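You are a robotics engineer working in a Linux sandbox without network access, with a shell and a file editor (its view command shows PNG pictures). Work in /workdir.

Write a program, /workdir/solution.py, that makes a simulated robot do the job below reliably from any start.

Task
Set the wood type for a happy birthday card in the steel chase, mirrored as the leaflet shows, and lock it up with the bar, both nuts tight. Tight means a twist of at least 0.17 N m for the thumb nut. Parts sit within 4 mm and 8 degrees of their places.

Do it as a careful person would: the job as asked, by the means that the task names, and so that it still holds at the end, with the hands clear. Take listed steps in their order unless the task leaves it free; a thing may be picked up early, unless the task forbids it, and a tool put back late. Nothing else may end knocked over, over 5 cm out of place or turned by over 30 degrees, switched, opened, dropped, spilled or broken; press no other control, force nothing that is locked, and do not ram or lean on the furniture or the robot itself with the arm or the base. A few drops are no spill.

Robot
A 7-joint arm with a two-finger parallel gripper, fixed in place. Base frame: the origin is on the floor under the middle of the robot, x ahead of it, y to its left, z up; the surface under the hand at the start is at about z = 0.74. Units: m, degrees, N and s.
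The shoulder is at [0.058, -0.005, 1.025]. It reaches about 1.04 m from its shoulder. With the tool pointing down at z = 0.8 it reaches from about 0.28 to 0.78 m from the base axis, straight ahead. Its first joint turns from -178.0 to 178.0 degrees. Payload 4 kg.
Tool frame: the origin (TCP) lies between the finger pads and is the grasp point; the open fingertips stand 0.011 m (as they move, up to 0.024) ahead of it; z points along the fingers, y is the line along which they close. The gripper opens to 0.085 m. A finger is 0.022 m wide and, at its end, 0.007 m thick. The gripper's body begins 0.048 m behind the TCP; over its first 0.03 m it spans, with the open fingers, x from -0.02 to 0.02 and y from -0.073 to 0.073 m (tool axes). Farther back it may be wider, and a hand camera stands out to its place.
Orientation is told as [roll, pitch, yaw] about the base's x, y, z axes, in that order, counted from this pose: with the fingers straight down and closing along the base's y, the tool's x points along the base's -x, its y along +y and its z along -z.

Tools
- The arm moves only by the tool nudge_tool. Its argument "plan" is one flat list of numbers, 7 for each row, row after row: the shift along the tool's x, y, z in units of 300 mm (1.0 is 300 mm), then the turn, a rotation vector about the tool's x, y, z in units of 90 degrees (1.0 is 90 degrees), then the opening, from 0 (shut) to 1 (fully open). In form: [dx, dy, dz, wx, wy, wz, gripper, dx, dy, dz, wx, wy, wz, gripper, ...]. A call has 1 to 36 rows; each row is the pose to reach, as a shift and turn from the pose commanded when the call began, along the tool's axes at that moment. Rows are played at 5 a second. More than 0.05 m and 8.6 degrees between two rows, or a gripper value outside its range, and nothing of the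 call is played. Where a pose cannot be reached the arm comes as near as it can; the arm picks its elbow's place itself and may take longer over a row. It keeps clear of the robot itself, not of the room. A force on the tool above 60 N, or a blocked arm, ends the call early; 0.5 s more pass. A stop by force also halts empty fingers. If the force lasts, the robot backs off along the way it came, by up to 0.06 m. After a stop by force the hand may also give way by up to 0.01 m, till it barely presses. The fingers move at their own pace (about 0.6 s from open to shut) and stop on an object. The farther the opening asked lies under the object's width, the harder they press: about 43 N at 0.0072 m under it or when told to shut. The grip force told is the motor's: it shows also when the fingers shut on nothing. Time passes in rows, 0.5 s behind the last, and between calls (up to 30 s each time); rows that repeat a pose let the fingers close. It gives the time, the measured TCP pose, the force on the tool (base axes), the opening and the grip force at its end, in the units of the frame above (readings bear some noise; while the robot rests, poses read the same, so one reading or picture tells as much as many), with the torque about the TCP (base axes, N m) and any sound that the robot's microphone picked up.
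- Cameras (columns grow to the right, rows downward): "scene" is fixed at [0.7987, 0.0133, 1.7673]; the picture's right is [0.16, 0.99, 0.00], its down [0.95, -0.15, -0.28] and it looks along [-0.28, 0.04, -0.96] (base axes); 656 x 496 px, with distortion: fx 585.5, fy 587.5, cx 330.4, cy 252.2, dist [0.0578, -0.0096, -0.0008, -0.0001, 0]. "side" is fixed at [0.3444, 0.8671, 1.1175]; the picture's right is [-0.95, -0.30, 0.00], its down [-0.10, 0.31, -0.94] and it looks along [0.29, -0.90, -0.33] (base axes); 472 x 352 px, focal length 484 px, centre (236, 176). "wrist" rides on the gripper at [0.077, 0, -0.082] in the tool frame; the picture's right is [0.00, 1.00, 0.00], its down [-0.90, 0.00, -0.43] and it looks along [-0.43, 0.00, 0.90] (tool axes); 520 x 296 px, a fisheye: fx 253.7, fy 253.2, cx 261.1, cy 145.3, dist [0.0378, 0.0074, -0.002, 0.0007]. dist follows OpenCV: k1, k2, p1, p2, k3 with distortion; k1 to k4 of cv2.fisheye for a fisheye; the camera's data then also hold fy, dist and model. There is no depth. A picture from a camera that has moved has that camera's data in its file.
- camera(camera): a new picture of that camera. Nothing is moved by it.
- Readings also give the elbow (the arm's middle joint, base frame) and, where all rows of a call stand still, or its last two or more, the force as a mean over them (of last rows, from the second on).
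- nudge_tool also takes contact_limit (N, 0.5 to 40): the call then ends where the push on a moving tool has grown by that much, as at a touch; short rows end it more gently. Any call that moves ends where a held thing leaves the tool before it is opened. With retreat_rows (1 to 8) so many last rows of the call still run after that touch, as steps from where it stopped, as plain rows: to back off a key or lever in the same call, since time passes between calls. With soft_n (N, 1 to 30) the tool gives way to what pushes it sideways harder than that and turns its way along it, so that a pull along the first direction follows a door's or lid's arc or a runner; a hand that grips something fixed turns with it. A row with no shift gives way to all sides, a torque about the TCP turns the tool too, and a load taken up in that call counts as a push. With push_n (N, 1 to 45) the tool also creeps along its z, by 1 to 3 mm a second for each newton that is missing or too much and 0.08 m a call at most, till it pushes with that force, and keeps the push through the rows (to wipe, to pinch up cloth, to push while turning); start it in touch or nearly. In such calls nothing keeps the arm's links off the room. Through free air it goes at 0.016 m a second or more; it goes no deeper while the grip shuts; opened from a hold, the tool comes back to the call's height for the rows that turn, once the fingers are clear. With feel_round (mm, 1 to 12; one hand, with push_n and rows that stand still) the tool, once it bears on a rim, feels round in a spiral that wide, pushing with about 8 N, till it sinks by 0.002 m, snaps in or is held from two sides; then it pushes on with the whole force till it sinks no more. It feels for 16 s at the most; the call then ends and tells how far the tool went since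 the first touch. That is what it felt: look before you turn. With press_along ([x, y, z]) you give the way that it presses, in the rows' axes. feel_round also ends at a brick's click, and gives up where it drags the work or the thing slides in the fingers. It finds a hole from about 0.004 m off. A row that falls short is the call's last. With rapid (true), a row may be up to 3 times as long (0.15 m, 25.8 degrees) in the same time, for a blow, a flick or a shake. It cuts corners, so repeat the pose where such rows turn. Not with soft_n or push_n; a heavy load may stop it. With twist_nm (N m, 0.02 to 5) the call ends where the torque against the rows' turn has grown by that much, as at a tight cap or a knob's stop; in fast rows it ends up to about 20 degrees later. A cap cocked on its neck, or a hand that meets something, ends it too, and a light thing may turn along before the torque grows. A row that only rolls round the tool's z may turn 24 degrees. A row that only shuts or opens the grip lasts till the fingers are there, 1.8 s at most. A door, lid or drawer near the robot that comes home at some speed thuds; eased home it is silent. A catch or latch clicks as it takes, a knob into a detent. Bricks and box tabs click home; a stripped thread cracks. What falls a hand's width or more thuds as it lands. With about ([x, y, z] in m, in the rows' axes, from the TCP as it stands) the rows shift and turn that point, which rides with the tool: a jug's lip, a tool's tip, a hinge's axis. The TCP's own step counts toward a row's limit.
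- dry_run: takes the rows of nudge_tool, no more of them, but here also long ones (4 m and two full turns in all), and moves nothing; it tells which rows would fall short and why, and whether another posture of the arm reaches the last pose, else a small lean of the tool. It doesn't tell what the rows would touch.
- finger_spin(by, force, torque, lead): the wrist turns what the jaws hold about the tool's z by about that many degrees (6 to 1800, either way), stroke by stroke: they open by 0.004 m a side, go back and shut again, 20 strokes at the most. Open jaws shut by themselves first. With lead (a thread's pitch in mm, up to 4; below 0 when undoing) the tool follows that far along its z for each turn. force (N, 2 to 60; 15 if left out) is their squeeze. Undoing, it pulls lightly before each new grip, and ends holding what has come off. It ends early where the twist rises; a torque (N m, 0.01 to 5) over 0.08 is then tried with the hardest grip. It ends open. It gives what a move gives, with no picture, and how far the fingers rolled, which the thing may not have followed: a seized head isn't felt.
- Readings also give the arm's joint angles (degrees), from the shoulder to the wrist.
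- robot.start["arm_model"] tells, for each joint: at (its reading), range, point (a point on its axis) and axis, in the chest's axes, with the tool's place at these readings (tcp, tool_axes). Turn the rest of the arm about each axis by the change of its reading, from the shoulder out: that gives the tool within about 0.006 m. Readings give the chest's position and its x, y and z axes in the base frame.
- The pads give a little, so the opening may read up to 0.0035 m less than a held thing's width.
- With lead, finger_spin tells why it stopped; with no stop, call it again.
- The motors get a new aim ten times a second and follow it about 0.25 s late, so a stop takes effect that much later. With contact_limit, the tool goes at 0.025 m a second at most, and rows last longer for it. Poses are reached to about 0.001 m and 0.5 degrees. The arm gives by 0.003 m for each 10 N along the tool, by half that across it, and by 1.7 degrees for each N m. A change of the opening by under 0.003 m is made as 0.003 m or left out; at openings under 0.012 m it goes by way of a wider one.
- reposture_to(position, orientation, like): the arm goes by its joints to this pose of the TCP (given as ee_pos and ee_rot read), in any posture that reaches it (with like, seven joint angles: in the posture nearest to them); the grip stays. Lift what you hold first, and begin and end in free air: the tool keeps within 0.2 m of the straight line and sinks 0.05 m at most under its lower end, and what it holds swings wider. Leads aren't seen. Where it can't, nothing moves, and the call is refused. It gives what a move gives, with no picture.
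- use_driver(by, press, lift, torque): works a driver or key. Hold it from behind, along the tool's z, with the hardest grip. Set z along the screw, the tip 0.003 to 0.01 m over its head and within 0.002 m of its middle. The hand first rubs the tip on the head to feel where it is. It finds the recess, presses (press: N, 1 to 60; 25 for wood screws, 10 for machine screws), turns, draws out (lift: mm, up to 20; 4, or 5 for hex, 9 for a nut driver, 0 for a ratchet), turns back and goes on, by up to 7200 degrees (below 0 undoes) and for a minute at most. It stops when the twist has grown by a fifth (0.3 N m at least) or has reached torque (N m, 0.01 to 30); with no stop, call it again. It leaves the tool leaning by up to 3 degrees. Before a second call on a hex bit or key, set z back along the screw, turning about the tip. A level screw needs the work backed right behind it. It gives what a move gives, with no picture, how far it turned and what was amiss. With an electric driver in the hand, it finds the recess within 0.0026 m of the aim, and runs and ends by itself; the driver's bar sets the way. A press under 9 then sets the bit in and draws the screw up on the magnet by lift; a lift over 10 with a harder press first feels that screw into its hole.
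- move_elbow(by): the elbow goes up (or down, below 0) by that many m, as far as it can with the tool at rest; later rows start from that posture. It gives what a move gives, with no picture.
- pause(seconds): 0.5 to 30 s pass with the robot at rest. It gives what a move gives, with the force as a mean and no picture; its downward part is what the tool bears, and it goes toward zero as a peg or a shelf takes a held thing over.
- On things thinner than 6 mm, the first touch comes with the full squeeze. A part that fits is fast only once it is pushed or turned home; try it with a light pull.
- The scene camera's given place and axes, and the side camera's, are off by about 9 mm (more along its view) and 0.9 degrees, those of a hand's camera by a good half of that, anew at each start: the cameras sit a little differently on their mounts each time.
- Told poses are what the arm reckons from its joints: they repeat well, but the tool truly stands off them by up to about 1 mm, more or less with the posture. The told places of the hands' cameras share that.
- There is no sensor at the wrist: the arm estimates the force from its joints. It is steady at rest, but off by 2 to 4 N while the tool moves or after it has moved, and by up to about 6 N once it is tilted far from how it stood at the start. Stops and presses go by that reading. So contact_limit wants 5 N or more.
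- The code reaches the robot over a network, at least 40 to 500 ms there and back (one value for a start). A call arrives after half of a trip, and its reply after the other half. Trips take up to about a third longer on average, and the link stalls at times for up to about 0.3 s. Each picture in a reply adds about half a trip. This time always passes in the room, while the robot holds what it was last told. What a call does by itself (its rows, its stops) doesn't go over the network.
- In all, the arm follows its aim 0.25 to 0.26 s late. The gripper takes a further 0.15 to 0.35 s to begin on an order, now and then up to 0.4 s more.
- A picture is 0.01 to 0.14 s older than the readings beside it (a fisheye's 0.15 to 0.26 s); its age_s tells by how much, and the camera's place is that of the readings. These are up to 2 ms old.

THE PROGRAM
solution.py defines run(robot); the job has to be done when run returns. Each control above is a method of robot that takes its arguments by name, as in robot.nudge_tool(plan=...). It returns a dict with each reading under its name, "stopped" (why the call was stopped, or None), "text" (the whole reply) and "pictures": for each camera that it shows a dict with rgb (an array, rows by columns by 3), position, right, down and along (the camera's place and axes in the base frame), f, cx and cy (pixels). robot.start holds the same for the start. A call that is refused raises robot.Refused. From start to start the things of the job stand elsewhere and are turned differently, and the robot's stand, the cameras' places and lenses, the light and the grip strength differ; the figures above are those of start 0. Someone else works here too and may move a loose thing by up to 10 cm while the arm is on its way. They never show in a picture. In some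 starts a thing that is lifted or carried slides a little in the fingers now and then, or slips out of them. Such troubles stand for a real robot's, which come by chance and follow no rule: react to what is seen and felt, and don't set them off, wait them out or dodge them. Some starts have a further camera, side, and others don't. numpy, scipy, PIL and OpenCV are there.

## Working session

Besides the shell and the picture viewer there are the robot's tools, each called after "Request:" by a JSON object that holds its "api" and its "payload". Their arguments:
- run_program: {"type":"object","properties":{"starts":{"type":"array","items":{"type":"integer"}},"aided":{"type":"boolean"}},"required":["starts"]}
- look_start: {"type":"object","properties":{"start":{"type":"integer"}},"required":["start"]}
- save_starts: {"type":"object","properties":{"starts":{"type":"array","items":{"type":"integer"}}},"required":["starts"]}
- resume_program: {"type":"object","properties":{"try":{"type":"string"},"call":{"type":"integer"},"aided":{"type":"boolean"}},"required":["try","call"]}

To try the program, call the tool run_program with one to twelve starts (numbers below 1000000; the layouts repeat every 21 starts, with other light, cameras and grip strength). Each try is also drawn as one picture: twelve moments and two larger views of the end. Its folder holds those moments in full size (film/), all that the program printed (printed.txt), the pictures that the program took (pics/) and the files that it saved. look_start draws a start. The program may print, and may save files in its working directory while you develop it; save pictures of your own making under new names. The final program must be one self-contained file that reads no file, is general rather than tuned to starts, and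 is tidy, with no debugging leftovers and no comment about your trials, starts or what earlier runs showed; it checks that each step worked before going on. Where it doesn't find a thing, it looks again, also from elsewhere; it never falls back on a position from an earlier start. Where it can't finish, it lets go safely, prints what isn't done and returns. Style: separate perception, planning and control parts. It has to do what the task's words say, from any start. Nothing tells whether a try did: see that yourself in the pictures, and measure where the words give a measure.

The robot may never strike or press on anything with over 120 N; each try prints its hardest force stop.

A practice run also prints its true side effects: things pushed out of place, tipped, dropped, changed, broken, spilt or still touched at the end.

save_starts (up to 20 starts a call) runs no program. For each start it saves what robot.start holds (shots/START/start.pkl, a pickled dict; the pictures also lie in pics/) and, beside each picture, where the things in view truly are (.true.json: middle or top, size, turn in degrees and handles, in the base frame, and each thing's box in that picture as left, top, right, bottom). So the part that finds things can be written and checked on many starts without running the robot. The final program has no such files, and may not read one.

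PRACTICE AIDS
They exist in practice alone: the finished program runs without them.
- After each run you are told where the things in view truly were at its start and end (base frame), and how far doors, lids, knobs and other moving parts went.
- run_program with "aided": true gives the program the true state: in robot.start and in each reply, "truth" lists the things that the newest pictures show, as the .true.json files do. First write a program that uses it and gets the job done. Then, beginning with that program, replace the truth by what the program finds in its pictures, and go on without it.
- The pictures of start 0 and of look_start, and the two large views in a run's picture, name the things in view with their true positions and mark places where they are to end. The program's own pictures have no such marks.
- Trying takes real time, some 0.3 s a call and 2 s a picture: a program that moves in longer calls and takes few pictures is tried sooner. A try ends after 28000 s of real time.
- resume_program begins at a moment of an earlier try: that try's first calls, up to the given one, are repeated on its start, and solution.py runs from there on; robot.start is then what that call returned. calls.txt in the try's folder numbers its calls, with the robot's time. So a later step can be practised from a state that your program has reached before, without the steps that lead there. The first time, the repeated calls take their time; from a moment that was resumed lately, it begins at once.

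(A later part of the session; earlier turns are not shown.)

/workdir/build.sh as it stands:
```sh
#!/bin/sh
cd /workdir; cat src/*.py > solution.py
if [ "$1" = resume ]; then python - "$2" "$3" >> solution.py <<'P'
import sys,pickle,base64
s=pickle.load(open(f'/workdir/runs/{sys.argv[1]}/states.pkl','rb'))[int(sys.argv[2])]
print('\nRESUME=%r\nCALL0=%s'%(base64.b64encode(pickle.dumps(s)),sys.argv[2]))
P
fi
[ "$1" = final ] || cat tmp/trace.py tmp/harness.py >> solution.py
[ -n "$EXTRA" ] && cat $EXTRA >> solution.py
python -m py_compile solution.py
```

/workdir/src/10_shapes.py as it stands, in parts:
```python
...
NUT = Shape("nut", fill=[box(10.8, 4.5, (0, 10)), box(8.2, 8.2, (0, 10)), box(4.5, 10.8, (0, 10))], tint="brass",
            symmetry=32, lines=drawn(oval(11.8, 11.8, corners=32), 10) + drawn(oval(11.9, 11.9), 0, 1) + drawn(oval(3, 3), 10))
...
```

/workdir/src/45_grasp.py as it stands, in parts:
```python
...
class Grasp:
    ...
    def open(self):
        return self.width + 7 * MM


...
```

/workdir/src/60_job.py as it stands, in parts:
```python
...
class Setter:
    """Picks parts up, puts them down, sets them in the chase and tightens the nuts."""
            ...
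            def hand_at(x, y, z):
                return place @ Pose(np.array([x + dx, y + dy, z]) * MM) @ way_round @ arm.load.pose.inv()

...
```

```bash
cd /workdir; cat src/60_job.py
```

```text
# =============================================================================
# Control: looking
# =============================================================================

WHOLE_TABLE = Patch((0.6, 0), (0.42, 0.75), 4 * MM)
TRIANGLE = [(-0.03, -0.06), (0.04, 0), (-0.03, 0.06)]
SQUARE = [(-0.06, -0.06), (0.05, -0.06), (0.05, 0.06), (-0.06, 0.06)]
LINE = [(0, -0.12), (0, 0), (0, 0.12)]
LOW, ON_BOARD, ON_TYPE = 3 * MM, 10 * MM, 29 * MM


class Scout:
    """Takes the camera round and keeps the bench up to date."""

    def __init__(self, arm, bench, slots):
        self.arm, self.bench = arm, bench
        self.stock = Counter([slot.shape for slot in slots] + [BLOCKS[name] for name in SPARE_TYPE])

    def travel(self, goal, rest=2):
        arm = self.arm
        legs = route(arm.aim, arm.joint, goal, max(arm.opening, arm.asked), arm.load, self.bench)
        if legs is None:
            raise Trouble("there is no clear way")
        stopped = arm.move(*legs or [goal], rest=rest)
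        if stopped:
            raise Trouble(stopped)

    def look_from(self, poses):
        self.arm.asked = MAX_OPENING
        views = []
        for pose in poses:
            self.travel(pose)
            views.append(self.arm.look())
        return views

    def look_at(self, place, offsets=TRIANGLE, distance=0.22):
        place = np.r_[place[:2], self.bench.table + 0.015]
        return self.look_from(poses_over(place, offsets, distance, self.bench, yaw_and_lean(self.arm.aim)[0]))

    def missing(self):
        return self.stock - Counter(thing.shape for thing in self.bench.things)

    def get_bearings(self):
        """Finds everything afresh. Only what was set in the chase is looked for where it was."""
        arm, bench = self.arm, self.bench
        first_time = not bench.all(CHASE)
        found, far = self.find_chase()
        chase = (found if first_time else bench).chase
        bench.things = [chase, *found.all(LEAFLET), *filter(bench.in_chase, bench.things)]
        bench.move_chase(found.chase.pose)
        bench.discover_mat(far)
        close = self.look_from(poses_around(chase.pose.p, bench))
        bench.move_chase(fit(chase, far + close, bench.things, (9, 9, 3, 0.3, 0.3, 5), (12, 8, 5, 3, 2, 1.5),
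                             camera=arm.camera if first_time else None).pose)
        bench.table = chase.pose.p[2]
        bench.review(close, chase.pose.p, CHASE.radius)
        for shape, count in [(TRAY, 2), (BOARD, 1)]:
            bench.discover(shape, far, WHOLE_TABLE, count, least=0.2)
        for thing in sorted(bench.all(TRAY, BOARD), key=lambda thing: thing.pose.p[1]):
            close += self.look_from(poses_over(thing.pose.p, LINE if thing.shape is BOARD else SQUARE, 0.25, bench))
            bench.confirm(thing, close)
        self.take_stock(close, *bench.extent())

    def find_chase(self):
        """Looks over the whole table, from other places if need be. Returns a bench with the chase, and the views."""
        for swing in (0, 10, -10):
            self.arm.straighten(overview_poses(swing)[0])
            views = self.look_from(overview_poses(swing))
            self.arm.camera.gain = balance(views)
            found = Bench(self.bench.table)
            found.discover(LEAFLET, views, WHOLE_TABLE, least=0.2)
            if found.discover(CHASE, views, WHOLE_TABLE, least=0.2):
                return found, views
        raise Lost("the chase is not to be seen")

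    def take_stock(self, views, centre, half):
        """Adds whichever missing parts the pictures show about a place, also where they have fallen on the type."""
        bench, patch = self.bench, Patch(centre[:2], half, 1.3 * MM)
        for floor in (LOW, ON_TYPE):
            for shape in (BAR, SPACER):
                if self.missing()[shape]:
                    wider = Patch(centre[:2], half + shape.radius, 3 * MM)
                    bench.discover(shape, views, wider, floor=max(floor, ON_BOARD))
            if self.missing()[NUT]:
                bench.discover(NUT, views, patch, self.missing()[NUT], floor)
            if floor == LOW or self.missing_type():
                self.take_stock_of_type(views, patch, floor)

    def take_stock_of_type(self, views, patch, floor):
        for doubtful in self.bench.discover_type(views, patch, floor):
            if doubtful.shape in self.missing_type():
                self.examine(doubtful, views)
        for shape in {shape.width: shape for shape in self.missing_type()}.values():
            for suspect in self.bench.suspects(shape, views, patch, floor):
                self.examine(suspect, views)

    def examine(self, suspect, views):
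        """Looks from all round at what may be a missing block."""
        if self.missing_type() and self.bench.is_free(suspect):
            around = self.look_from(poses_beside(suspect, self.bench))
            self.bench.identify(suspect, self.missing_type(), around or views_of(suspect, views))

    def missing_type(self):
        return [shape for shape in self.missing() if isinstance(shape, Block)]

    def look_again(self, place):
        """Brings what is known about one place up to date."""
        views = self.look_at(place)
        if views:
            if np.linalg.norm((place - self.bench.chase.pose.p)[:2]) < 0.13 and not self.bench.follow_chase(views):
                raise Lost("the chase has moved")
            self.bench.review(views, place, 0.13)
            self.take_stock(views, place, 0.14)

    def search(self, shape, origin):
        """Looks at all the table near the work, from a place outward, until one more part of that shape is known."""
        (centre, half), known = self.bench.extent(), len(self.bench.all(shape))
        places = Patch(centre, half - 0.12, 0.18).at(self.bench.table).reshape(-1, 3)
        places = places[self.bench.beyond_work(places) < 0.15]
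        for place in [origin, *sorted(places, key=lambda place: np.linalg.norm(place - origin))]:
            self.look_again(place)
            if len(self.bench.all(shape)) > known:
                return
        raise Lost("it is not to be found")

    def inspect(self):
        """Looks at the whole forme, so that what is out of place there is known to be."""
        bench = self.bench
        views = self.look_at(bench.chase.pose.p, LINE)
        if not bench.follow_chase(views):
            raise Lost("the chase has moved")
        known = len(bench.things)
        bench.review(views, bench.chase.pose.p, CHASE.radius)
        if len(bench.things) < known:
            self.look_again(bench.chase.pose.p)


# =============================================================================
# Control: handling one part
# =============================================================================

NUT_WIDTH, NUT_OPEN, STROKE = 0.024, 0.030, 260 * DEG
MOST_STROKES = 18
TIGHT, TIMES_FELT = 0.195, 3


class Setter:
    """Picks parts up, puts them down, sets them in the chase and tightens the nuts."""

    def __init__(self, arm, bench, scout):
        self.arm, self.bench, self.scout = arm, bench, scout

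    def pick(self, part, grasp):
        arm, bench = self.arm, self.bench
        arm.asked = grasp.open
        self.scout.travel(hover(part.pose @ grasp.hand, grasp.open, None, bench))
        view = arm.look()
        if not bench.confirm(part, [view]):
            bench.things.remove(part)
            raise Trouble("it is not where it was")
        if isinstance(part.shape, Block) and part.side == 0 and not bench.reread(part, view):
            raise Trouble("it is not what it seemed")
        hand = part.pose @ grasp.hand
        if arm.move(hand.shifted(0.015 * UP), hand, pace=0.005, contact_limit=8):
            raise Trouble("the hand met something")
        arm.grip(0)
        if not arm.grips(grasp.width):
            arm.grip(grasp.open)
            raise Trouble("the grip missed")
        held = arm.pose.inv() @ part.pose
        arm.load = Thing(part.shape, held.shifted([0, -held.apply(part.shape.middle)[1], 0]))
        bench.things.remove(part)
        if arm.move(arm.aim.shifted(0.02 * UP), pace=0.005, contact_limit=20):
            raise Trouble("it did not come up")

    def carry(self, grasp, goal):
        """Takes the load over a goal and sees how it sits in the hand by now. Returns the picture."""
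        arm = self.arm
        self.scout.travel(hover(goal @ arm.load.pose.inv(), arm.opening, arm.load, self.bench))
        view = arm.look()
        held = find_in_hand(arm.load, view) if arm.grips(grasp.width) else None
        if held is None:
            raise Trouble("it is no longer held as it was")
        arm.load, grasp.hand = held, held.pose.inv()
        if not serves(grasp, Thing(held.shape, goal), self.bench, -2.5 * MM):
            raise Trouble("it has slid too far in the fingers")
        view.riders.append(Thing(held.shape, arm.pose @ held.pose))
        return view

    def release(self, part, grasp, pose):
        """Lets go of the load, which comes to rest at that pose, and lifts the hand off it."""
        arm = self.arm
        arm.grip(max(grasp.open, arm.opening + 5 * MM))
        arm.load, part.pose = None, pose
        self.bench.things.append(part)
        arm.move(hover(arm.aim, grasp.open, None, self.bench), pace=0.015, rest=2)

    def put_down(self, part, grasp, goal):
        """Lowers the load, from over the goal, until it touches down."""
        arm = self.arm
        hand = goal @ arm.load.pose.inv()
        arm.move(hand.shifted(0.02 * UP), hand.shifted(-MM * UP), pace=0.003, contact_limit=6)
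        self.release(part, grasp, goal)

    def shift(self, part, grasp, goal):
        """Moves a part to another place outside the chase."""
        self.pick(part, grasp)
        self.carry(grasp, goal)
        self.put_down(part, grasp, goal)
        if not self.bench.confirm(part, [self.arm.look()]):
            self.bench.things.remove(part)
            raise Trouble("it did not stay as it was put down")

    def park(self, part, grasp):
        """Gets rid of a load that cannot be taken to its goal."""
        arm = self.arm
        arm.grip(0)
        if arm.opening > 5 * MM:
            goal = plan_parking(part, grasp, self.bench)
            self.scout.travel(hover(goal @ arm.load.pose.inv(), arm.opening, arm.load, self.bench))
            self.put_down(part, grasp, goal)
        arm.load = None

    def set_in(self, part, grasp, goal, slot):
        """Takes a part to its slot. Where it does not go down, it is lifted, looked at and tried again."""
        arm, bench = self.arm, self.bench
        way_round = Pose(R=turn(round((bench.chase.pose.inv() @ goal).yaw / DEG) * DEG * UP))
        self.pick(part, grasp)
        for dx, dy in [(0, 0), (0, 0), (1.2, 0), (0, -1.2), (-1.2, 0), (0, 1.2)]:
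            if not bench.follow_chase([self.carry(grasp, goal)]):
                raise Lost("the chase has moved")
            place = bench.chase.pose @ slot.pose

            def hand_at(x, y, z):
                return place @ Pose(np.array([x + dx, y + dy, z]) * MM) @ way_round @ arm.load.pose.inv()

            def is_down():
                if not arm.grips(grasp.width):
                    raise Trouble("it left the fingers")
                return place.local((arm.pose @ arm.load.pose).p)[2] < slot.let_go + 1.8 * MM

            (self.slide_into_row if slot.row else self.lower_onto_pins)(slot, hand_at)
            if slot.shape is NUT and not is_down():
                arm.feel_way_down()
            if is_down():
                break
        else:
            raise Trouble("it does not go down")
        self.release(part, grasp, place.shifted(slot.let_go * UP * (slot.shape is NUT)) @ way_round)
        if not bench.confirm(part, [arm.look()]):
            bench.things.remove(part)
        if part not in bench.things or not is_in_place(part, slot, bench.chase):
            raise Trouble("it does not sit in its place")

    def slide_into_row(self, slot, hand_at):
        """Down beside its place, over to the spacer, down along it, and up against the row; then it eases off."""
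        arm, depth = self.arm, slot.let_go / MM
        beside, along, against = (ROW_GAP, 1.5 * slot.row), 2.0 if slot.first else 1.0, -0.4 * slot.row
        if (arm.move(hand_at(*beside, 27), pace=0.01)
                or arm.move(hand_at(*beside, 12.8), pace=0.004, contact_limit=8)
                or arm.move(hand_at(along, against, 12.8), hand_at(along, against, depth), pace=0.002, contact_limit=10)):
            return
        arm.move(hand_at(-0.6, against, depth), hand_at(-0.6, against, depth), hand_at(0.6, 0.3 * slot.row, depth),
                 pace=0.002, contact_limit=14)

    def lower_onto_pins(self, slot, hand_at):
        """Straight down. The bar first comes in from the front, and so pushes the type up to the spacer."""
        arm = self.arm
        way = [(-6.5, 28), (-6.5, 18.4), (0.7, 18.4), (0, 18.4)] if slot.shape is BAR else [(0, 13)]
        if not arm.move(*(hand_at(0, y, z) for y, z in way), pace=0.004, rest=1, contact_limit=10):
            arm.move(hand_at(0, 0, -0.5), pace=0.002, contact_limit=6 if slot.shape is NUT else 8)

    def tighten(self, nut, slot):
        """Turns a nut down its stud, stroke by stroke, until the arm feels the twist that is asked for."""
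        arm, bench = self.arm, self.bench

        def ready():
            seat = (bench.chase.pose @ slot.pose).p
            tips = max(nut.pose.p[2] + 2 * MM, seat[2] + 5 * MM)
            return hand_pose([*seat[:2], tips + fingertip(NUT_WIDTH)], bearing(seat) + np.pi + STROKE / 2)

        arm.asked = NUT_OPEN
        self.scout.travel(hover(ready(), NUT_OPEN, None, bench))
        felt = 0
        for stroke in range(MOST_STROKES):
            view = arm.look()
            bench.follow_chase([view])
            seat = bench.chase.pose @ slot.pose
            if not bench.gauge(nut, seat, view):
                raise Trouble("it is not seen on its stud")
            if arm.move(ready(), pace=0.005, contact_limit=8):
                raise Trouble("the hand met something")
            if seat.local(nut.pose.p)[2] > (1.2 if stroke < 10 else 2.5) * MM:
                self.take_nut()
                arm.roll(STROKE, 14 * DEG, MM)
                turned = STROKE
            else:
                felt, turned = self.feel_for_twist(felt)
            arm.grip(NUT_OPEN)
            if felt >= TIMES_FELT:
                arm.rise(bench.table + CARRY_HEIGHT)
                return
            arm.roll(-turned, 20 * DEG)
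        raise Trouble("it does not get tight")

    def take_nut(self):
        self.arm.grip(0)
        if not self.arm.grips(NUT_WIDTH):
            self.arm.grip(NUT_OPEN)
            raise Trouble("the grip missed")

    def feel_for_twist(self, felt, steps=32):
        """One slow stroke, which counts on how often the nut has stood the twist; tells that and how far it went.

        The arm's reading drifts as it moves, so a twist is measured by how much it drops when the fingers open.
        """
        arm = self.arm
        idle = arm.twist
        self.take_nut()
        for step in range(1, steps + 1):
            arm.roll(STROKE / steps, 10 * DEG, 0.7 * MM / steps)
            held = arm.twist
            if held - idle > 0.15:
                arm.grip(NUT_OPEN)
                idle = arm.twist
                felt += held - idle > TIGHT
                if felt >= TIMES_FELT:
                    break
                self.take_nut()
        return felt, STROKE * step / steps


# =============================================================================
# Control: the job
# =============================================================================

MOST_STEPS, MOST_SETBACKS = 150, 7


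class Job:
    """Fills the slots in their order, and looks again whenever a step has not worked."""

    def __init__(self, robot):
        self.arm, self.bench, self.slots = Arm(robot), Bench(), forme()
        self.scout = Scout(self.arm, self.bench, self.slots)
        self.setter = Setter(self.arm, self.bench, self.scout)
        self.tight, self.in_hand = set(), None

    def occupant(self, slot):
        return next((t for t in self.bench.all(slot.shape) if is_in_place(t, slot, self.bench.chase)), None)

    def to_do(self):
        if not self.bench.all(CHASE):
            return self.slots
        return [slot for slot in self.slots if not self.occupant(slot) or slot.shape is NUT and slot not in self.tight]

    def fill(self, slot):
        """Brings a slot one move nearer to being done."""
        bench, setter = self.bench, self.setter
        earlier = self.slots[:self.slots.index(slot)]
        done = [self.occupant(other) for other in earlier]
        bench.fast = done if slot.shape is NUT else done[:1]
        if self.occupant(slot):
            setter.tighten(self.occupant(slot), slot)
            return self.tight.add(slot)
        for other, thing in zip(earlier, done):
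            if slot.row and other.row == slot.row:
                thing.pose = bench.chase.pose @ other.pose  # where this block is about to push it
        loose = [thing for thing in bench.things if thing.shape not in FIXTURES and thing not in done]
        blocking, seated = in_the_way(slot, loose, bench), [self.occupant(other) for other in self.slots]
        parts = [thing for thing in loose if thing.shape is slot.shape and (thing in blocking or thing not in seated)]
        parts = [thing for thing in parts if thing in blocking][:1] or parts
        for thing in blocking:
            if thing not in parts:
                return self.make_room([thing, *neighbours(thing, loose, bench)])
        if not parts:
            return self.scout.search(slot.shape, self.arm.pose.p)
        for part in parts:
            plan = plan_setting(part, slot, bench)
            if plan:
                return self.handle(setter.set_in, part, plan, slot)
        for part in parts:
            plan = plan_staging(part, slot, bench)
            if plan:
                return self.handle(setter.shift, part, plan)
        return self.make_room(neighbours(parts[0], loose, bench))

    def make_room(self, things):
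        """Takes the first of these things that can be gripped out of the way."""
        for thing in things:
            plan = plan_clearing(thing, self.bench)
            if plan:
                return self.handle(self.setter.shift, thing, plan)
        raise Trouble("the hand has no room")

    def handle(self, action, part, plan, *more):
        self.in_hand = part, plan[0]
        action(part, *plan, *more)

    def empty_hand(self):
        if self.arm.load:
            self.setter.park(*self.in_hand)
        self.arm.rise(self.bench.table + CARRY_HEIGHT)

    def recover(self, afresh):
        place = self.arm.pose.p
        self.empty_hand()
        if afresh or not self.bench.all(CHASE):
            self.scout.get_bearings()
        else:
            self.scout.look_again(place)

    def work(self):
        """Returns why the job was given up, or None once it is done."""
        setbacks, inspected, due = Counter(), False, self.scout.get_bearings
        for _ in range(MOST_STEPS):
            slot = next(iter(self.to_do()), None)
            try:
                if due:
                    due()
                    due = None
                elif self.slots[-1] in self.tight:
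                    self.bench.fast = []
                    self.scout.inspect()
                    return "it does not look right" if self.to_do() else None
                elif slot.shape is BAR and not inspected:
                    self.scout.inspect()
                    inspected = True
                else:
                    inspected = False
                    self.fill(slot)
            except Trouble as trouble:
                setbacks[slot] += 1
                if setbacks[slot] > MOST_SETBACKS:
                    return str(trouble)
                afresh = isinstance(trouble, Lost) or due == self.scout.get_bearings or setbacks[slot] % 3 == 0
                due = functools.partial(self.recover, afresh)
        return "it takes too many moves"

    def stand_back(self):
        """Leaves the hand empty, open and well above the work."""
        try:
            self.empty_hand()
        except Trouble:
            self.arm.move(self.arm.aim.shifted(-0.3 * UP), pace=0.004, contact_limit=6)
            self.arm.grip(self.arm.opening + 0.01)
            self.arm.load = None
        self.arm.rise(self.bench.table + 0.12)
        self.arm.grip(MAX_OPENING)


def run(robot):
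    job = Job(robot)
    reason = job.work()
    job.stand_back()
    if reason:
        print(f"Stopped ({reason}). Not done: {', '.join(slot.name for slot in job.to_do())}.")
    else:
        print("The type is set and locked up, and both nuts are tight.")
```

```bash
cd /workdir; cat tmp/trace.py tmp/harness.py tmp/dev.py; ls runs | tail -20
```

```text
TRACE=open('trace.txt','w')
def say(*a): print(*a,file=TRACE,flush=True)
def r1(v): return ' '.join('%.1f'%x for x in np.ravel(v))
def stp(a,b): return r1(a.step_to(b)/np.repeat([MM,DEG],3))
def wrapm(cls,name,after):
    f=getattr(cls,name)
    def g(self,*a,**k):
        r=f(self,*a,**k); after(self,r,*a,**k); return r
    setattr(cls,name,g)
CUR={}
def ncall(arm): return arm.robot.__dict__.get('i',len(arm.robot.log)-1)+globals().get('CALL0',0)
_fill=Job.fill
def fill(self,slot,*a,**k):
    CUR['job']=self; CUR['slot']=slot; say('== #%d t%.0f'%(ncall(self.arm),self.arm.reply['time_s']),slot.name)
    save_state(self)
    try: return _fill(self,slot,*a,**k)
    except Trouble as e: say('  !! TROUBLE #%d'%ncall(self.arm),e); print('#%d'%ncall(self.arm),slot.name,'trouble:',str(e)[:60]); raise
Job.fill=fill
def inslot(pose):
    j=CUR['job']; s=CUR['slot'].pose.inv()@j.bench.chase.pose.inv()@pose
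    if abs(s.yaw)>np.pi/2: s=s@Pose.flat((0,0,0),np.pi)
    return stp(Pose(),s)
def _mv(self,r,*g,**k):
    if r or ('contact_limit' in k and self.load and 'job' in CUR and CUR['job'].bench.in_chase(Thing(self.load.shape,self.pose@self.load.pose)) and self.pose.p[2]<0.80): say('   #%d'%ncall(self),'move',('STOP '+r[:45]) if r else '', 'at',inslot(self.pose@self.load.pose) if self.load and 'job' in CUR else r1(self.pose.p*1e3),'F',r1(self.force@CUR['job'].bench.chase.pose.R) if 'job' in CUR else '')
wrapm(Arm,'move',_mv)
def _pk(self,r,part,grasp):
    say('   #%d'%ncall(self.arm),'picked at',r1(part.middle*1e3),'side',part.side,'slant %.0f'%(part.slant/DEG),'w %.1f open %.1f'%(grasp.width*1e3,self.arm.opening*1e3),'grasp',r1(grasp.hand.p*1e3),'tilt %.0f'%(grasp.hand.tilt/DEG),'j',r1(self.arm.reply['joint angles']))
wrapm(Setter,'pick',_pk)
_fih=find_in_hand
def find_in_hand(load,view):
    t=_fih(load,view); say('   in hand:',(stp(load.pose,t.pose),'%.2f'%support(Thing(t.shape,view.hand@t.pose),[view],[])) if t else None); return t
_conf=Bench.confirm
def confirm(self,t,views):
    p=t.pose; r=_conf(self,t,views)
    if 'job' in CUR and (not r or not CUR.get('review')): say('   confirm',t.shape.name,r,'%.2f'%evidence(t,views_of(t,views),self.things),'moved',stp(p,t.pose),('slot '+inslot(t.pose)) if self.in_chase(t) else '')
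    return r
Bench.confirm=confirm
_fc=Bench.follow_chase
def follow_chase(self,views):
    p=self.chase.pose; r=_fc(self,views); say('   chase',r,'%.2f'%support(self.chase,views,self.things),stp(p,self.chase.pose)); return r
Bench.follow_chase=follow_chase
wrapm(Scout,'get_bearings',lambda s,r:say('known',' '.join(t.shape.name for t in s.bench.things),'| missing',[k.name for k in s.missing()],'table %.1f'%(s.bench.table*1e3)))

STATES={}
def save_state(j):
    b,a=j.bench,j.arm
    STATES[ncall(a)]=dict(things=[(t.shape.name,t.pose.p,t.pose.R) for t in b.things],table=b.table,mat=b.mat,mount=(a.camera.mount.p,a.camera.mount.R),gain=a.camera.gain,aim=(a.aim.p,a.aim.R),asked=a.asked)
def load_state(self):
    import base64
    s=pickle.loads(base64.b64decode(RESUME)); b,a=self.bench,self.arm
    SH={x.name:x for x in [*BLOCKS.values(),CHASE,TRAY,BOARD,BAR,SPACER,NUT,LEAFLET]}
    b.things=[Thing(SH[n],Pose(p,R)) for n,p,R in s['things']]; b.table=s['table']; b.mat=s['mat']; a.camera.mount=Pose(*s['mount']); a.camera.gain=s['gain']; a.aim=Pose(*s['aim']); a.asked=s['asked']
    Scout.get_bearings=_gb
_gb=Scout.get_bearings
if 'RESUME' in globals(): Scout.get_bearings=load_state

_rv=Bench.review
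def review(self,*a):
    CUR['review']=1; before=list(self.things); _rv(self,*a); CUR['review']=0
    if len(before)>len(self.things): say('   review dropped',[t.shape.name for t in before if t not in self.things])
Bench.review=review
wrapm(Bench,'_adopt',lambda b,r,*a:(r and 'job' in CUR or any(t.side for t in r)) and say('   adopt',[(t.shape.name,t.side,'%.0f'%(t.slant/DEG),r1(t.middle*1e3)) for t in r],['%.2f'%e for e,_ in a[0]][:6]))
wrapm(Bench,'suspects',lambda b,r,sh,*a:r and say('   suspects',sh.name,[(t.side,r1(t.middle*1e3)) for t in r]))
wrapm(Bench,'reread',lambda b,r,t,v:r or say('   reread ->',t.shape.name))
wrapm(Bench,'gauge',lambda b,r,nut,seat,v:say('   #%d gauge'%ncall(CUR['job'].arm),r,r1(seat.local(nut.pose.p)/MM),'%.2f'%support(nut,[v],[])))
_ft=Setter.feel_for_twist
def feel(self,*a):
    n=len(self.arm.robot.log); r=_ft(self,*a); L=self.arm.robot.log[n:]
    say('   twist felt',r[0],'turned %.0f'%(r[1]/DEG),'drops',' '.join('%.2f'%(p[2]['moment'][2]-x[2]['moment'][2]) for p,x in zip(L,L[1:]) if x[1]['plan'][-1]>0),'grip',L[0][2]['gripper_force']); return r
Setter.feel_for_twist=feel
_rec=Job.recover
def recover(self,afresh):
    say('  recover #%d'%ncall(self.arm),'afresh' if afresh else '')
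    try: _rec(self,afresh)
    except Trouble as e: say('  !! TROUBLE in recovery #%d'%ncall(self.arm),e); print('#%d recovery trouble:'%ncall(self.arm),str(e)[:60]); raise
    say('   missing',[k.name for k in self.scout.missing()])
Job.recover=recover
wrapm(Setter,'shift',lambda s,r,part,g,goal:print('#%d staged'%ncall(s.arm),part.shape.name))

wrapm(Arm,'feel_way_down',lambda a,r:say('   #%d felt way down'%ncall(a),inslot(a.pose@a.load.pose),a.reply['text'][-200:].replace('\n',' | ')))
_pr=Bench.identify
def identify(self,sus,shapes,views):
    r=_pr(self,sus,shapes,views); say('   examined',sus.shape.name,r1(sus.middle*1e3),len(views),'->',[(t.shape.name,t.side) for t in r]); return r
Bench.identify=identify


import pickle, traceback, time
class Recorder:
    def __init__(s, robot): s.r=robot; s.start=robot.start; s.Refused=robot.Refused; s.log=[('start',{},s.pack(robot.start))]
    def pack(s, r):
        r=dict(r); r['pictures']={k:dict(v,rgb=cv2.imencode('.png',v['rgb'])[1]) for k,v in r.get('pictures',{}).items() if k=='wrist'}; return r
    def __getattr__(s, name):
        def call(**kw):
            try: r=getattr(s.r,name)(**kw)
            except s.Refused as e: s.log.append((name,kw,{'refused':str(e)})); raise
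            s.log.append((name,kw,s.pack(r))); return r
        return call
_run=run
def run(robot):
    global REC
    REC=rec=Recorder(robot)
    try: _run(rec)
    except SystemExit: pass
    except Exception: print(traceback.format_exc()[-700:])
    finally: pickle.dump(rec.log,open('log.pkl','wb')); pickle.dump(STATES,open('states.pkl','wb'))
import glob,pickle,sys,time
for f in sorted(glob.glob('/workdir/src/*.py')): exec(compile(open(f).read(),f,'exec'))
np.set_printoptions(precision=2,suppress=True,linewidth=200)
def handof(r): return Pose(r['ee_pos'],Rotation.from_euler('xyz',r['ee_rot'],degrees=True).as_matrix()@FINGERS_DOWN)
def mkview(r,m,cam):
    h=handof(m); return View(r['pictures']['wrist'],h,cam,[Thing(Shape('hand',fill=finger_boxes(m['opening'])+PALM_BOXES),h)])
def drawv(v,things,S=2,scene=()):
    im=cv2.resize(v.rgb[:,:,::-1].astype(np.uint8),None,fx=S,fy=S,interpolation=cv2.INTER_CUBIC)
    for t in things:
        P=t.edges_toward(v.eye.p)[0]; P=P[v.shows(P,[x for x in scene if x is not t])]
        for u in v.project(P): cv2.circle(im,tuple(np.round(((u+0.5)*S-0.5)*16).astype(int)),12,(255,255,0),-1,cv2.LINE_AA,4)
    return im
def mont(ims,n,name='/workdir/tmp/a.png'):
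    ims=list(ims); ims+=[ims[0]*0]*(-len(ims)%n); cv2.imwrite(name,np.vstack([np.hstack(ims[i:i+n]) for i in range(0,len(ims),n)]))
def parfit(make,par,pose,views,spans=(6,4,3,2,1.5),free=(0,1,5)):
    par=np.array(par,float)
    for span in spans:
        th=Thing(make(*par),pose); rows=[]
        D=[]
        for k in range(len(par)):
            s2=make(*(par+1e-3*np.eye(len(par))[k]))
            from scipy.spatial import cKDTree
            d,i=cKDTree(s2.points).query(th.shape.points); D.append(np.where(d[:,None]<1e-5,(s2.points[i]-th.shape.points)/1e-3,0)@pose.R.T)
        for v in views:
            seen=v.shows(pose.apply(th.shape.points),[th])
            p,o,g,c=match_edges(th,v,[],span)
            rows.append((np.c_[np.c_[g,np.cross(p-pose.p,g)][:,free],np.array([(d[seen]*g).sum(1) for d in D]).T],o,c))
        n=len(free)+len(par); st=robust_solve(*map(np.concatenate,zip(*rows)),np.diag([1.]*len(free)+[0.05]*len(par)),np.zeros(n),max(.35,span/5))
        s6=np.zeros(6); s6[list(free)]=st[:len(free)]; pose=pose.moved(s6); par=par+st[len(free):]
    th=Thing(make(*par),pose); print(par,pose.p*1e3,round(pose.yaw/DEG,2),round(support(th,views,[]),2)); return th
def tri(obs,x0=(0.6,0,0.8)):
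    from scipy.optimize import least_squares
    r=least_squares(lambda X:np.concatenate([v.project(X)-u for v,u in obs]),x0); return r.x*1e3,r.fun
def onz(v,u,z):
    from scipy.optimize import least_squares
    return least_squares(lambda X:v.project(np.r_[X,z])-u,v.eye.p[:2]+0.01).x*1e3
def loadlog(d):
    log=pickle.load(open(f'/workdir/runs/{d}/log.pkl','rb'))
    return log
def unpack(r):
    r=dict(r); r['pictures']={k:dict(v,rgb=cv2.imdecode(v['rgb'],1)) for k,v in r.get('pictures',{}).items()}; return r
def logviews(log,cam):
    V=[];m=None
    for i,(name,kw,r) in enumerate(log):
        if name=='camera': v=mkview(unpack(r),m,cam); v.truth=r.get('truth',[]); v.call=i; V.append(v)
        elif 'ee_pos' in r: m=r
    return V
class EndOfLog(BaseException): pass
class Replay:
    class Refused(Exception): pass
    def __init__(s,log,upto=10**9): s.log=log; s.i=0; s.start=unpack(log[0][2]); s.upto=upto; s.warned=False
    def __getattr__(s,name):
        def call(**kw):
            s.i+=1
            if s.i>=min(len(s.log),s.upto): raise EndOfLog
            n,k,r=s.log[s.i]
            if n!=name: print('diverged at',s.i,n,name); raise EndOfLog
            if 'refused' in r: raise s.Refused(r['refused'])
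            return unpack(r)
        return call
def truthname(t): return {'daisy':'*','chase':'chase'}.get(t['name'].split()[0] if 'daisy' in t['name'] else t['name'].split()[-1], t['name'].split()[1].upper())
def compare(things,V):
    T={(t['name'],tuple(t['centre'])):t for v in V for t in v.truth}.values(); out=[];used=set()
    for t in T:
        if 'chase' in t['name']: continue
        c=[x for x in things if isinstance(x.shape,Block) and np.linalg.norm(x.middle-t['centre'])<0.008]
        if not c: out.append('MISS '+truthname(t)); continue
        x=c[0]; used.add(id(x)); e=(x.middle-t['centre'])/MM; dy=wrap(x.pose.yaw-t['yaw']*DEG)/DEG
        if x.shape.reversible or t['tilt']: dy=(dy+90)%180-90
        if x.shape.name!=truthname(t) or abs(e).max()>1.3 or abs(dy)>1.5: out.append('%s~%s %s %.1f'%(truthname(t),x.shape.name,e.round(1),dy))
    return out,[x.shape.name for x in things if isinstance(x.shape,Block) and id(x) not in used]
SH={s.name:s for s in [*BLOCKS.values(),CHASE,TRAY,BOARD,BAR,SPACER,NUT,LEAFLET]}
def state(s):
    th,p,R,g,tb=pickle.load(open(f'/workdir/tmp/state{s}.pkl','rb')); cam=Camera(); cam.mount=Pose(p,R); cam.gain=g; b=Bench(); b.table=tb
    b.things=[Thing(SH[n],Pose(p,R)) for n,p,R in th]; return cam,b,logviews(loadlog(f'011_start{s}'),cam)
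def crop(v,X,things=(),half=32,S=4):
    u=v.project(np.array(X,float)); im=drawv(v,things,S); im=cv2.copyMakeBorder(im,*[400]*4,cv2.BORDER_CONSTANT); c=np.clip((u*S+400).astype(int),200,[im.shape[1]-200,im.shape[0]-200])
    return im[c[1]-half*S:c[1]+half*S,c[0]-half*S:c[0]+half*S]
def bestviews(V,X,n):
    X=np.array(X,float); return sorted([v for v in V if v.shows(X[None])[0]],key=lambda v:np.linalg.norm(v.eye.p-X))[:n]
def resume(d,call):
    s=pickle.load(open(f'/workdir/runs/{d}/states.pkl','rb'))[call]; cam=Camera(); cam.mount=Pose(*s['mount']); cam.gain=s['gain']; b=Bench(); b.table=s['table']; b.mat=s['mat']
    b.things=[Thing(SH[n],Pose(p,R)) for n,p,R in s['things']]; return cam,b,logviews(loadlog(d),cam)
015_start0
016_start0
017_start0
018_start0
019_start0
020_start0
021_start1
021_start11
021_start2
021_start9
022_start11
023_start11
024_start21
024_start23
024_start26
024_start54
024_start71
024_start72
024_start74
024_start81
```

Request:
{"api": "resume_program", "payload": {"try": "024_start23", "call": 412, "aided": true}}

```text
start 23: the program ran to its end; ended at 958 s after 160 calls; force stops 0; side effects: none; picture: runs/025_start23/film.png
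truly, at the start (base frame, m): type chase middle [0.529, -0.02, 0.751], turned -94.0 degrees; daisy block middle [0.6, 0.327, 0.757], turned -87.0 degrees; letter h block middle [0.54, 0.223, 0.757], turned -89.0 degrees; letter a block middle [0.6, 0.275, 0.757], turned -92.0 degrees; letter p block middle [0.54, 0.327, 0.757], turned -93.0 degrees; letter p block middle [0.599, -0.305, 0.757], turned -18.0 degrees; letter y block middle [0.6, 0.223, 0.757], turned -90.0 degrees; daisy block middle [0.6, -0.223, 0.757], turned -90.0 degrees; letter b block middle [0.534, -0.335, 0.757], turned 6.0 degrees; letter i block middle [0.66, 0.223, 0.757], turned -91.0 degrees; letter r block middle [0.543, -0.207, 0.757], turned -92.0 degrees; letter t block middle [0.675, 0.26, 0.757], turned -106.0 degrees; letter h block middle [0.65, -0.338, 0.757], turned -38.0 degrees; letter d block middle [0.54, 0.275, 0.757], turned -91.0 degrees; letter a block middle [0.523, -0.277, 0.757], turned 90.0 degrees; letter y block middle [0.712, -0.173, 0.752], turned 76.0 degrees
truly, at the end (base frame, m): type chase middle [0.529, -0.02, 0.751], turned -94.0 degrees; daisy block middle [0.567, 0.047, 0.758], turned 86.0 degrees; letter h block middle [0.559, -0.064, 0.758], turned -94.0 degrees; letter a block middle [0.561, -0.042, 0.758], turned -94.0 degrees; letter p block middle [0.563, -0.021, 0.758], turned -94.0 degrees; letter p block middle [0.564, 0.0, 0.758], turned -94.0 degrees; letter y block middle [0.515, 0.053, 0.758], turned -94.0 degrees; daisy block middle [0.558, -0.089, 0.758], turned 86.0 degrees; letter b block middle [0.505, -0.09, 0.758], turned -95.0 degrees; letter i block middle [0.506, -0.071, 0.758], turned -94.0 degrees; letter r block middle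 [0.507, -0.054, 0.758], turned -94.0 degrees; letter t block middle [0.509, -0.033, 0.758], turned -94.0 degrees; letter h block middle [0.51, -0.011, 0.758], turned -94.0 degrees; letter d block middle [0.512, 0.01, 0.758], turned -94.0 degrees; letter a block middle [0.513, 0.032, 0.758], turned -94.0 degrees; letter y block middle [0.565, 0.022, 0.758], turned -94.0 degrees
The type is set and locked up, and both nuts are tight.
```

```bash
cd /workdir; cut -c1-260 runs/025_start23/trace.txt | head -60
```

```text
== #412 t725 the left nut
   chase True 0.55 -0.9 -0.4 0.0 -0.0 -0.0 -0.6
   #414 gauge True -0.0 0.2 0.6 0.65
   twist felt 3 turned 32 drops 0.65 0.36 0.31 grip 40.5
== #427 t746 the right nut
   confirm nut True 0.69 moved 0.1 -0.2 0.0 0.0 -0.0 0.0 
   #432 picked at 646.3 -153.1 745.4 side 0 slant 0 w 24.0 open 24.4 grasp 0.0 0.0 29.1 tilt 0 j -39.4 70.2 -63.9 67.0 60.6 75.7 70.6
   in hand: ('0.1 0.1 0.2 0.0 0.5 -0.0', '0.72')
   chase True 0.79 -0.2 0.1 0.0 -0.0 0.0 0.1
   #435 move  at 0.3 -0.2 13.0 0.0 -0.2 -0.2 F 1.7 -0.4 0.5
   #436 move STOP stopped in row 5: the force on the tool chang at -0.2 -0.1 5.7 -0.1 0.0 -0.2 F 0.8 -0.4 0.9
   confirm nut True 0.57 moved 0.2 0.0 0.0 0.0 -0.0 0.0 slot -0.0 0.2 6.0 0.0 0.0 0.0
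== #439 t766 the right nut
   chase True 0.68 0.3 0.1 -0.0 0.0 0.0 -0.1
   #441 gauge True 0.1 -0.0 5.6 0.68
   chase True 0.64 0.7 -0.3 -0.0 0.0 0.0 -0.4
   #449 gauge True 0.0 0.2 5.0 0.62
   chase True 0.64 -0.4 0.2 -0.0 0.0 0.0 0.1
   #457 gauge True 0.1 0.1 4.3 0.66
   chase True 0.62 0.1 -0.2 -0.0 0.0 0.0 0.1
   #465 gauge True 0.0 0.0 3.8 0.64
   chase True 0.65 0.1 0.5 -0.0 0.0 0.0 0.1
   #473 gauge True 0.1 0.1 2.5 0.63
   chase True 0.64 0.0 -0.3 -0.0 0.0 -0.0 -0.1
   #481 gauge True 0.1 0.1 2.3 0.62
   chase True 0.65 -0.2 -0.2 -0.0 0.0 0.0 0.0
   #489 gauge True 0.1 0.1 1.5 0.53
   chase True 0.63 0.1 0.1 -0.0 0.0 0.0 -0.0
   #497 gauge True 0.0 0.1 0.8 0.56
   twist felt 0 turned 260 drops  grip 41.0
   chase True 0.66 -0.0 0.1 -0.0 0.0 0.0 -0.0
   #535 gauge True -0.0 0.0 0.6 0.61
   twist felt 3 turned 122 drops 0.00 0.17 0.21 0.40 0.46 grip 41.3
   chase True 0.75 -0.5 -0.4 -0.1 -0.0 0.0 0.2
```

View /workdir/runs/025_start23/film.png

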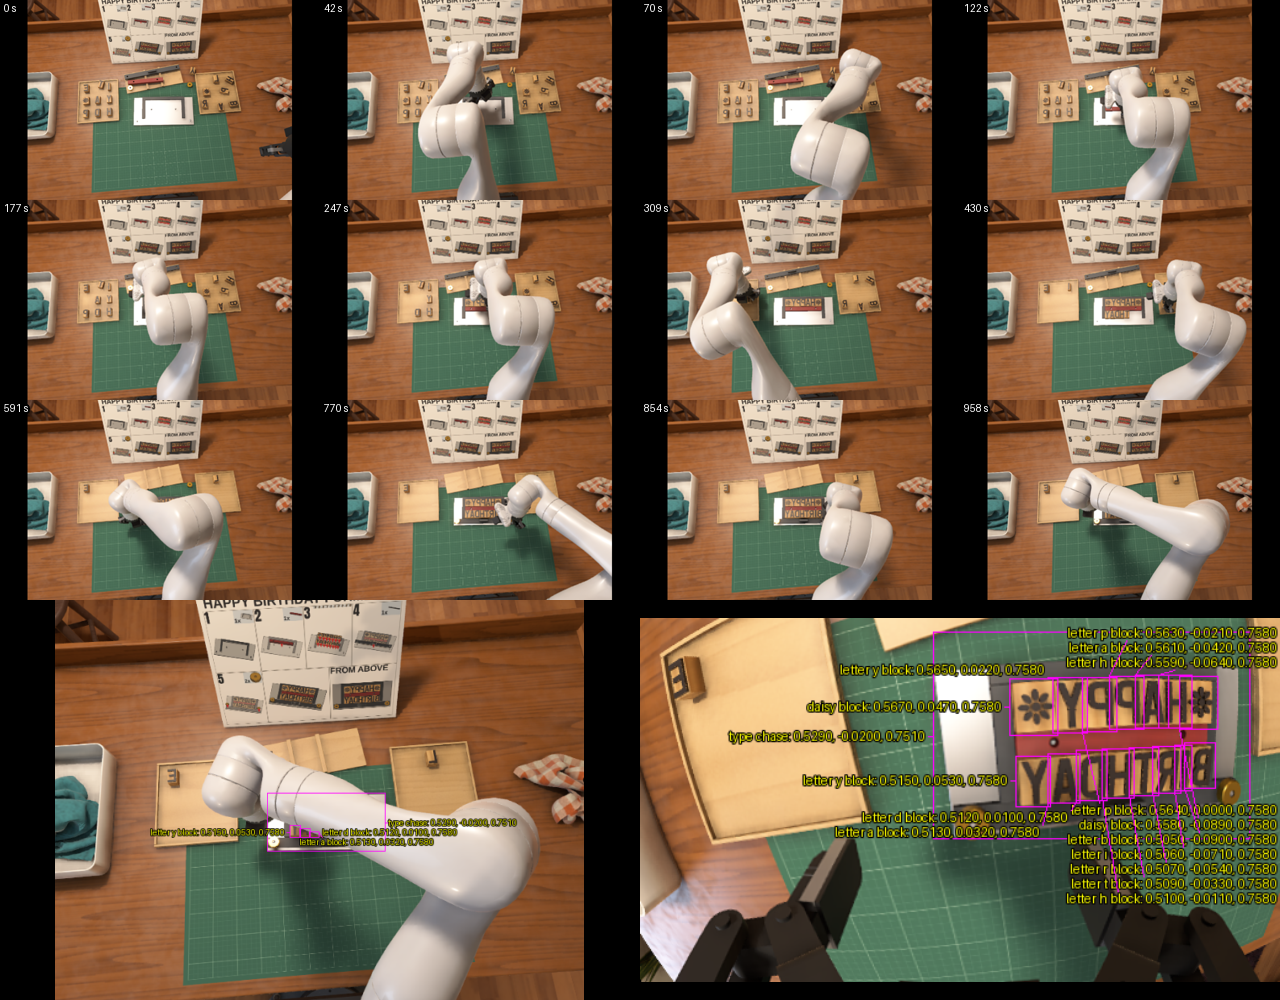

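```bash
cd /workdir; cat > tmp/x_off.py <<'E'

_lop=Setter.lower_onto_pins
def lop(self,slot,hand_at):
    _lop(self,slot,(lambda x,y,z:hand_at(x+1.3,y-0.9,z)) if slot.shape is NUT else hand_at)
Setter.lower_onto_pins=lop
_ti=Setter.tighten
def ti(self,nut,slot):
    if 'left' in slot.name: return
    global MOST_STROKES
    MOST_STROKES=3
    try: _ti(self,nut,slot)
    finally: raise SystemExit
Setter.tighten=ti
E
EXTRA=tmp/x_off.py ./build.sh resume 024_start23 412
python - <<'E'
import pickle,glob,numpy as np
for d in sorted(glob.glob('/workdir/runs/024_*'))+['/workdir/runs/025_start23']:
    log=pickle.load(open(d+'/log.pkl','rb'))
    E=np.array([r['elbow'] for n,k,r in log if 'elbow' in r]); J=np.array([r['joint angles'] for n,k,r in log if 'elbow' in r])
    print(d[-12:],len(log),'elbow z min %.3f'%E[:,2].min(),E[E[:,2].argmin()],J.min(0),J.max(0))
E
```

```text
/024_start21 625 elbow z min 1.125 [ 0.412  -0.207   1.1249] [ -50.7    8.1  -84.1   28.5  -33.6   33.7 -161.7] [ 52.3  77.   46.  120.8  77.5  90.4 141.2]
/024_start23 599 elbow z min 1.163 [ 0.2521 -0.3481  1.1631] [ -73.1    8.3  -80.1   41.5  -48.    28.3 -146.2] [ 50.1  71.6  52.4 128.2  74.7  87.5 133.4]
/024_start26 528 elbow z min 1.060 [ 0.4279 -0.2008  1.0601] [ -32.9    8.2  -81.3   25.9  -32.7   27.9 -154.4] [ 56.7  86.1  44.3 112.5  71.1  93.8 135.4]
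/024_start54 933 elbow z min 1.087 [ 0.3921 -0.2521  1.0869] [ -59.     8.2 -100.7   46.4  -40.2   28.7 -173.6] [ 51.8  82.4  45.7 127.3  80.1  90.6 133.9]
/024_start71 718 elbow z min 1.084 [ 0.4179 -0.2129  1.084 ] [ -71.1    7.6  -89.9   29.5  -41.7   20.2 -167.2] [ 52.2  82.8  45.4 125.5  79.5  95.8 140.9]
/024_start72 3302 elbow z min 1.146 [ 0.324  -0.305   1.1459] [ -54.6    8.   -85.8    1.2  -52.6   20.5 -122.9] [ 65.6  73.5  49.  128.9  48.  103.7 145.7]
/024_start74 1099 elbow z min 1.060 [0.037  0.4191 1.0601] [ -60.7    7.   -83.7   27.3  -48.2   24.9 -162.7] [ 95.1  84.5  52.8 128.3  76.6  93.3 121.8]
/024_start81 907 elbow z min 1.093 [ 0.473  -0.045   1.0928] [ -44.4    8.1  -71.5   21.7  -53.2   39.8 -140.5] [ 39.2  81.4  55.1 105.2  66.8  96.5 143.1]
/025_start23 161 elbow z min 1.156 [ 0.2519 -0.3509  1.156 ] [ -64.5   38.2  -81.3   66.    -5.2   33.1 -143. ] [-15.2  72.7   4.6 108.7  75.4  77.7  74.6]
```

Request:
{"api": "resume_program", "payload": {"try": "024_start23", "call": 412, "aided": true}}

```text
start 23: the program ran to its end; ended at 805 s after 38 calls; force stops 0; side effects: none; picture: runs/026_start23/film.png
truly, at the start (base frame, m): type chase middle [0.529, -0.02, 0.751], turned -94.0 degrees; daisy block middle [0.6, 0.327, 0.757], turned -87.0 degrees; letter h block middle [0.54, 0.223, 0.757], turned -89.0 degrees; letter a block middle [0.6, 0.275, 0.757], turned -92.0 degrees; letter p block middle [0.54, 0.327, 0.757], turned -93.0 degrees; letter p block middle [0.599, -0.305, 0.757], turned -18.0 degrees; letter y block middle [0.6, 0.223, 0.757], turned -90.0 degrees; daisy block middle [0.6, -0.223, 0.757], turned -90.0 degrees; letter b block middle [0.534, -0.335, 0.757], turned 6.0 degrees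; letter i block middle [0.66, 0.223, 0.757], turned -91.0 degrees; letter r block middle [0.543, -0.207, 0.757], turned -92.0 degrees; letter t block middle [0.675, 0.26, 0.757], turned -106.0 degrees; letter h block middle [0.65, -0.338, 0.757], turned -38.0 degrees; letter d block middle [0.54, 0.275, 0.757], turned -91.0 degrees; letter a block middle [0.523, -0.277, 0.757], turned 90.0 degrees; letter y block middle [0.712, -0.173, 0.752], turned 76.0 degrees
truly, at the end (base frame, m): type chase middle [0.529, -0.02, 0.751], turned -94.0 degrees; daisy block middle [0.567, 0.047, 0.758], turned 86.0 degrees; letter h block middle [0.559, -0.064, 0.758], turned -94.0 degrees; letter a block middle [0.561, -0.042, 0.758], turned -94.0 degrees; letter p block middle [0.563, -0.021, 0.758], turned -94.0 degrees; letter p block middle [0.564, 0.001, 0.758], turned -94.0 degrees; letter y block middle [0.515, 0.053, 0.758], turned -94.0 degrees; daisy block middle [0.558, -0.089, 0.758], turned 86.0 degrees; letter b block middle [0.505, -0.09, 0.758], turned -95.0 degrees; letter i block middle [0.506, -0.071, 0.758], turned -94.0 degrees; letter r block middle [0.507, -0.054, 0.758], turned -94.0 degrees; letter t block middle [0.509, -0.032, 0.758], turned -94.0 degrees; letter h block middle [0.51, -0.011, 0.758], turned -94.0 degrees; letter d block middle [0.512, 0.01, 0.758], turned -94.0 degrees; letter a block middle [0.513, 0.032, 0.758], turned -94.0 degrees; letter y block middle [0.565, 0.022, 0.758], turned -94.0 degrees
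```

```bash
cd /workdir; cut -c1-330 runs/026_start23/trace.txt | head -60; cat runs/026_start23/calls.txt | tail -40 | cut -c1-200 | head -24
```

```text
== #412 t725 the left nut
== #412 t725 the right nut
   confirm nut True 0.63 moved 0.3 -0.3 -0.0 0.0 0.0 0.0 
   #417 picked at 646.5 -153.3 745.4 side 0 slant 0 w 24.0 open 24.4 grasp 0.0 0.0 29.1 tilt 0 j -39.2 69.7 -62.7 67.0 59.6 74.9 71.1
   in hand: ('0.0 0.1 0.1 0.1 0.2 -0.0', '0.66')
   chase True 0.68 0.7 -0.3 0.0 0.0 0.0 0.0
   #420 move  at 1.4 -1.0 13.1 -0.3 -0.0 0.2 F 1.5 0.7 0.1
   #421 move STOP stopped in row 5: the force on the tool chang at 1.6 -0.9 9.5 -0.3 -0.0 0.2 F 1.4 -0.9 1.6
   #422 felt way down -0.7 -3.1 5.8 -0.3 0.1 0.2 [-0.0001, -0.0, 1.0247] | chest axes: [[1.0, 0.0, 0.0], [0.0, 1.0, 0.0], [0.0, 0.0, 1.0]] | stopped in row 3: it sank and bears again, or is held from two sides; the commanded pose is now the measured one
   confirm nut True 0.61 moved -2.5 1.1 0.0 -0.0 0.0 -0.0 slot -1.0 -2.5 6.0 -0.0 -0.0 -0.0
== #425 t755 the right nut
   chase True 0.69 -1.2 0.3 -0.0 0.0 0.0 -0.8
   #427 gauge True 0.0 0.0 5.8 0.61
   chase True 0.60 0.2 -0.2 -0.0 0.0 0.0 -0.1
   #435 gauge True 0.1 0.1 5.2 0.65
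   chase True 0.61 0.0 0.1 -0.0 0.0 0.0 -0.0
   #443 gauge True 0.0 0.0 4.5 0.64
411 723.5 s nudge_tool
412 725.2 s nudge_tool
413 728.0 s nudge_tool
414 728.2 s camera
415 731.0 s nudge_tool
416 732.6 s nudge_tool
417 734.3 s nudge_tool
418 738.0 s nudge_tool
419 738.2 s camera
420 740.4 s nudge_tool
421 742.0 s nudge_tool
422 751.3 s nudge_tool
423 752.9 s nudge_tool
424 754.6 s nudge_tool
425 754.8 s camera
426 759.0 s nudge_tool
427 759.1 s camera
428 761.3 s nudge_tool
429 762.8 s nudge_tool
430 765.5 s nudge_tool
431 768.2 s nudge_tool
432 769.9 s nudge_tool
433 772.2 s nudge_tool
434 775.0 s nudge_tool
```

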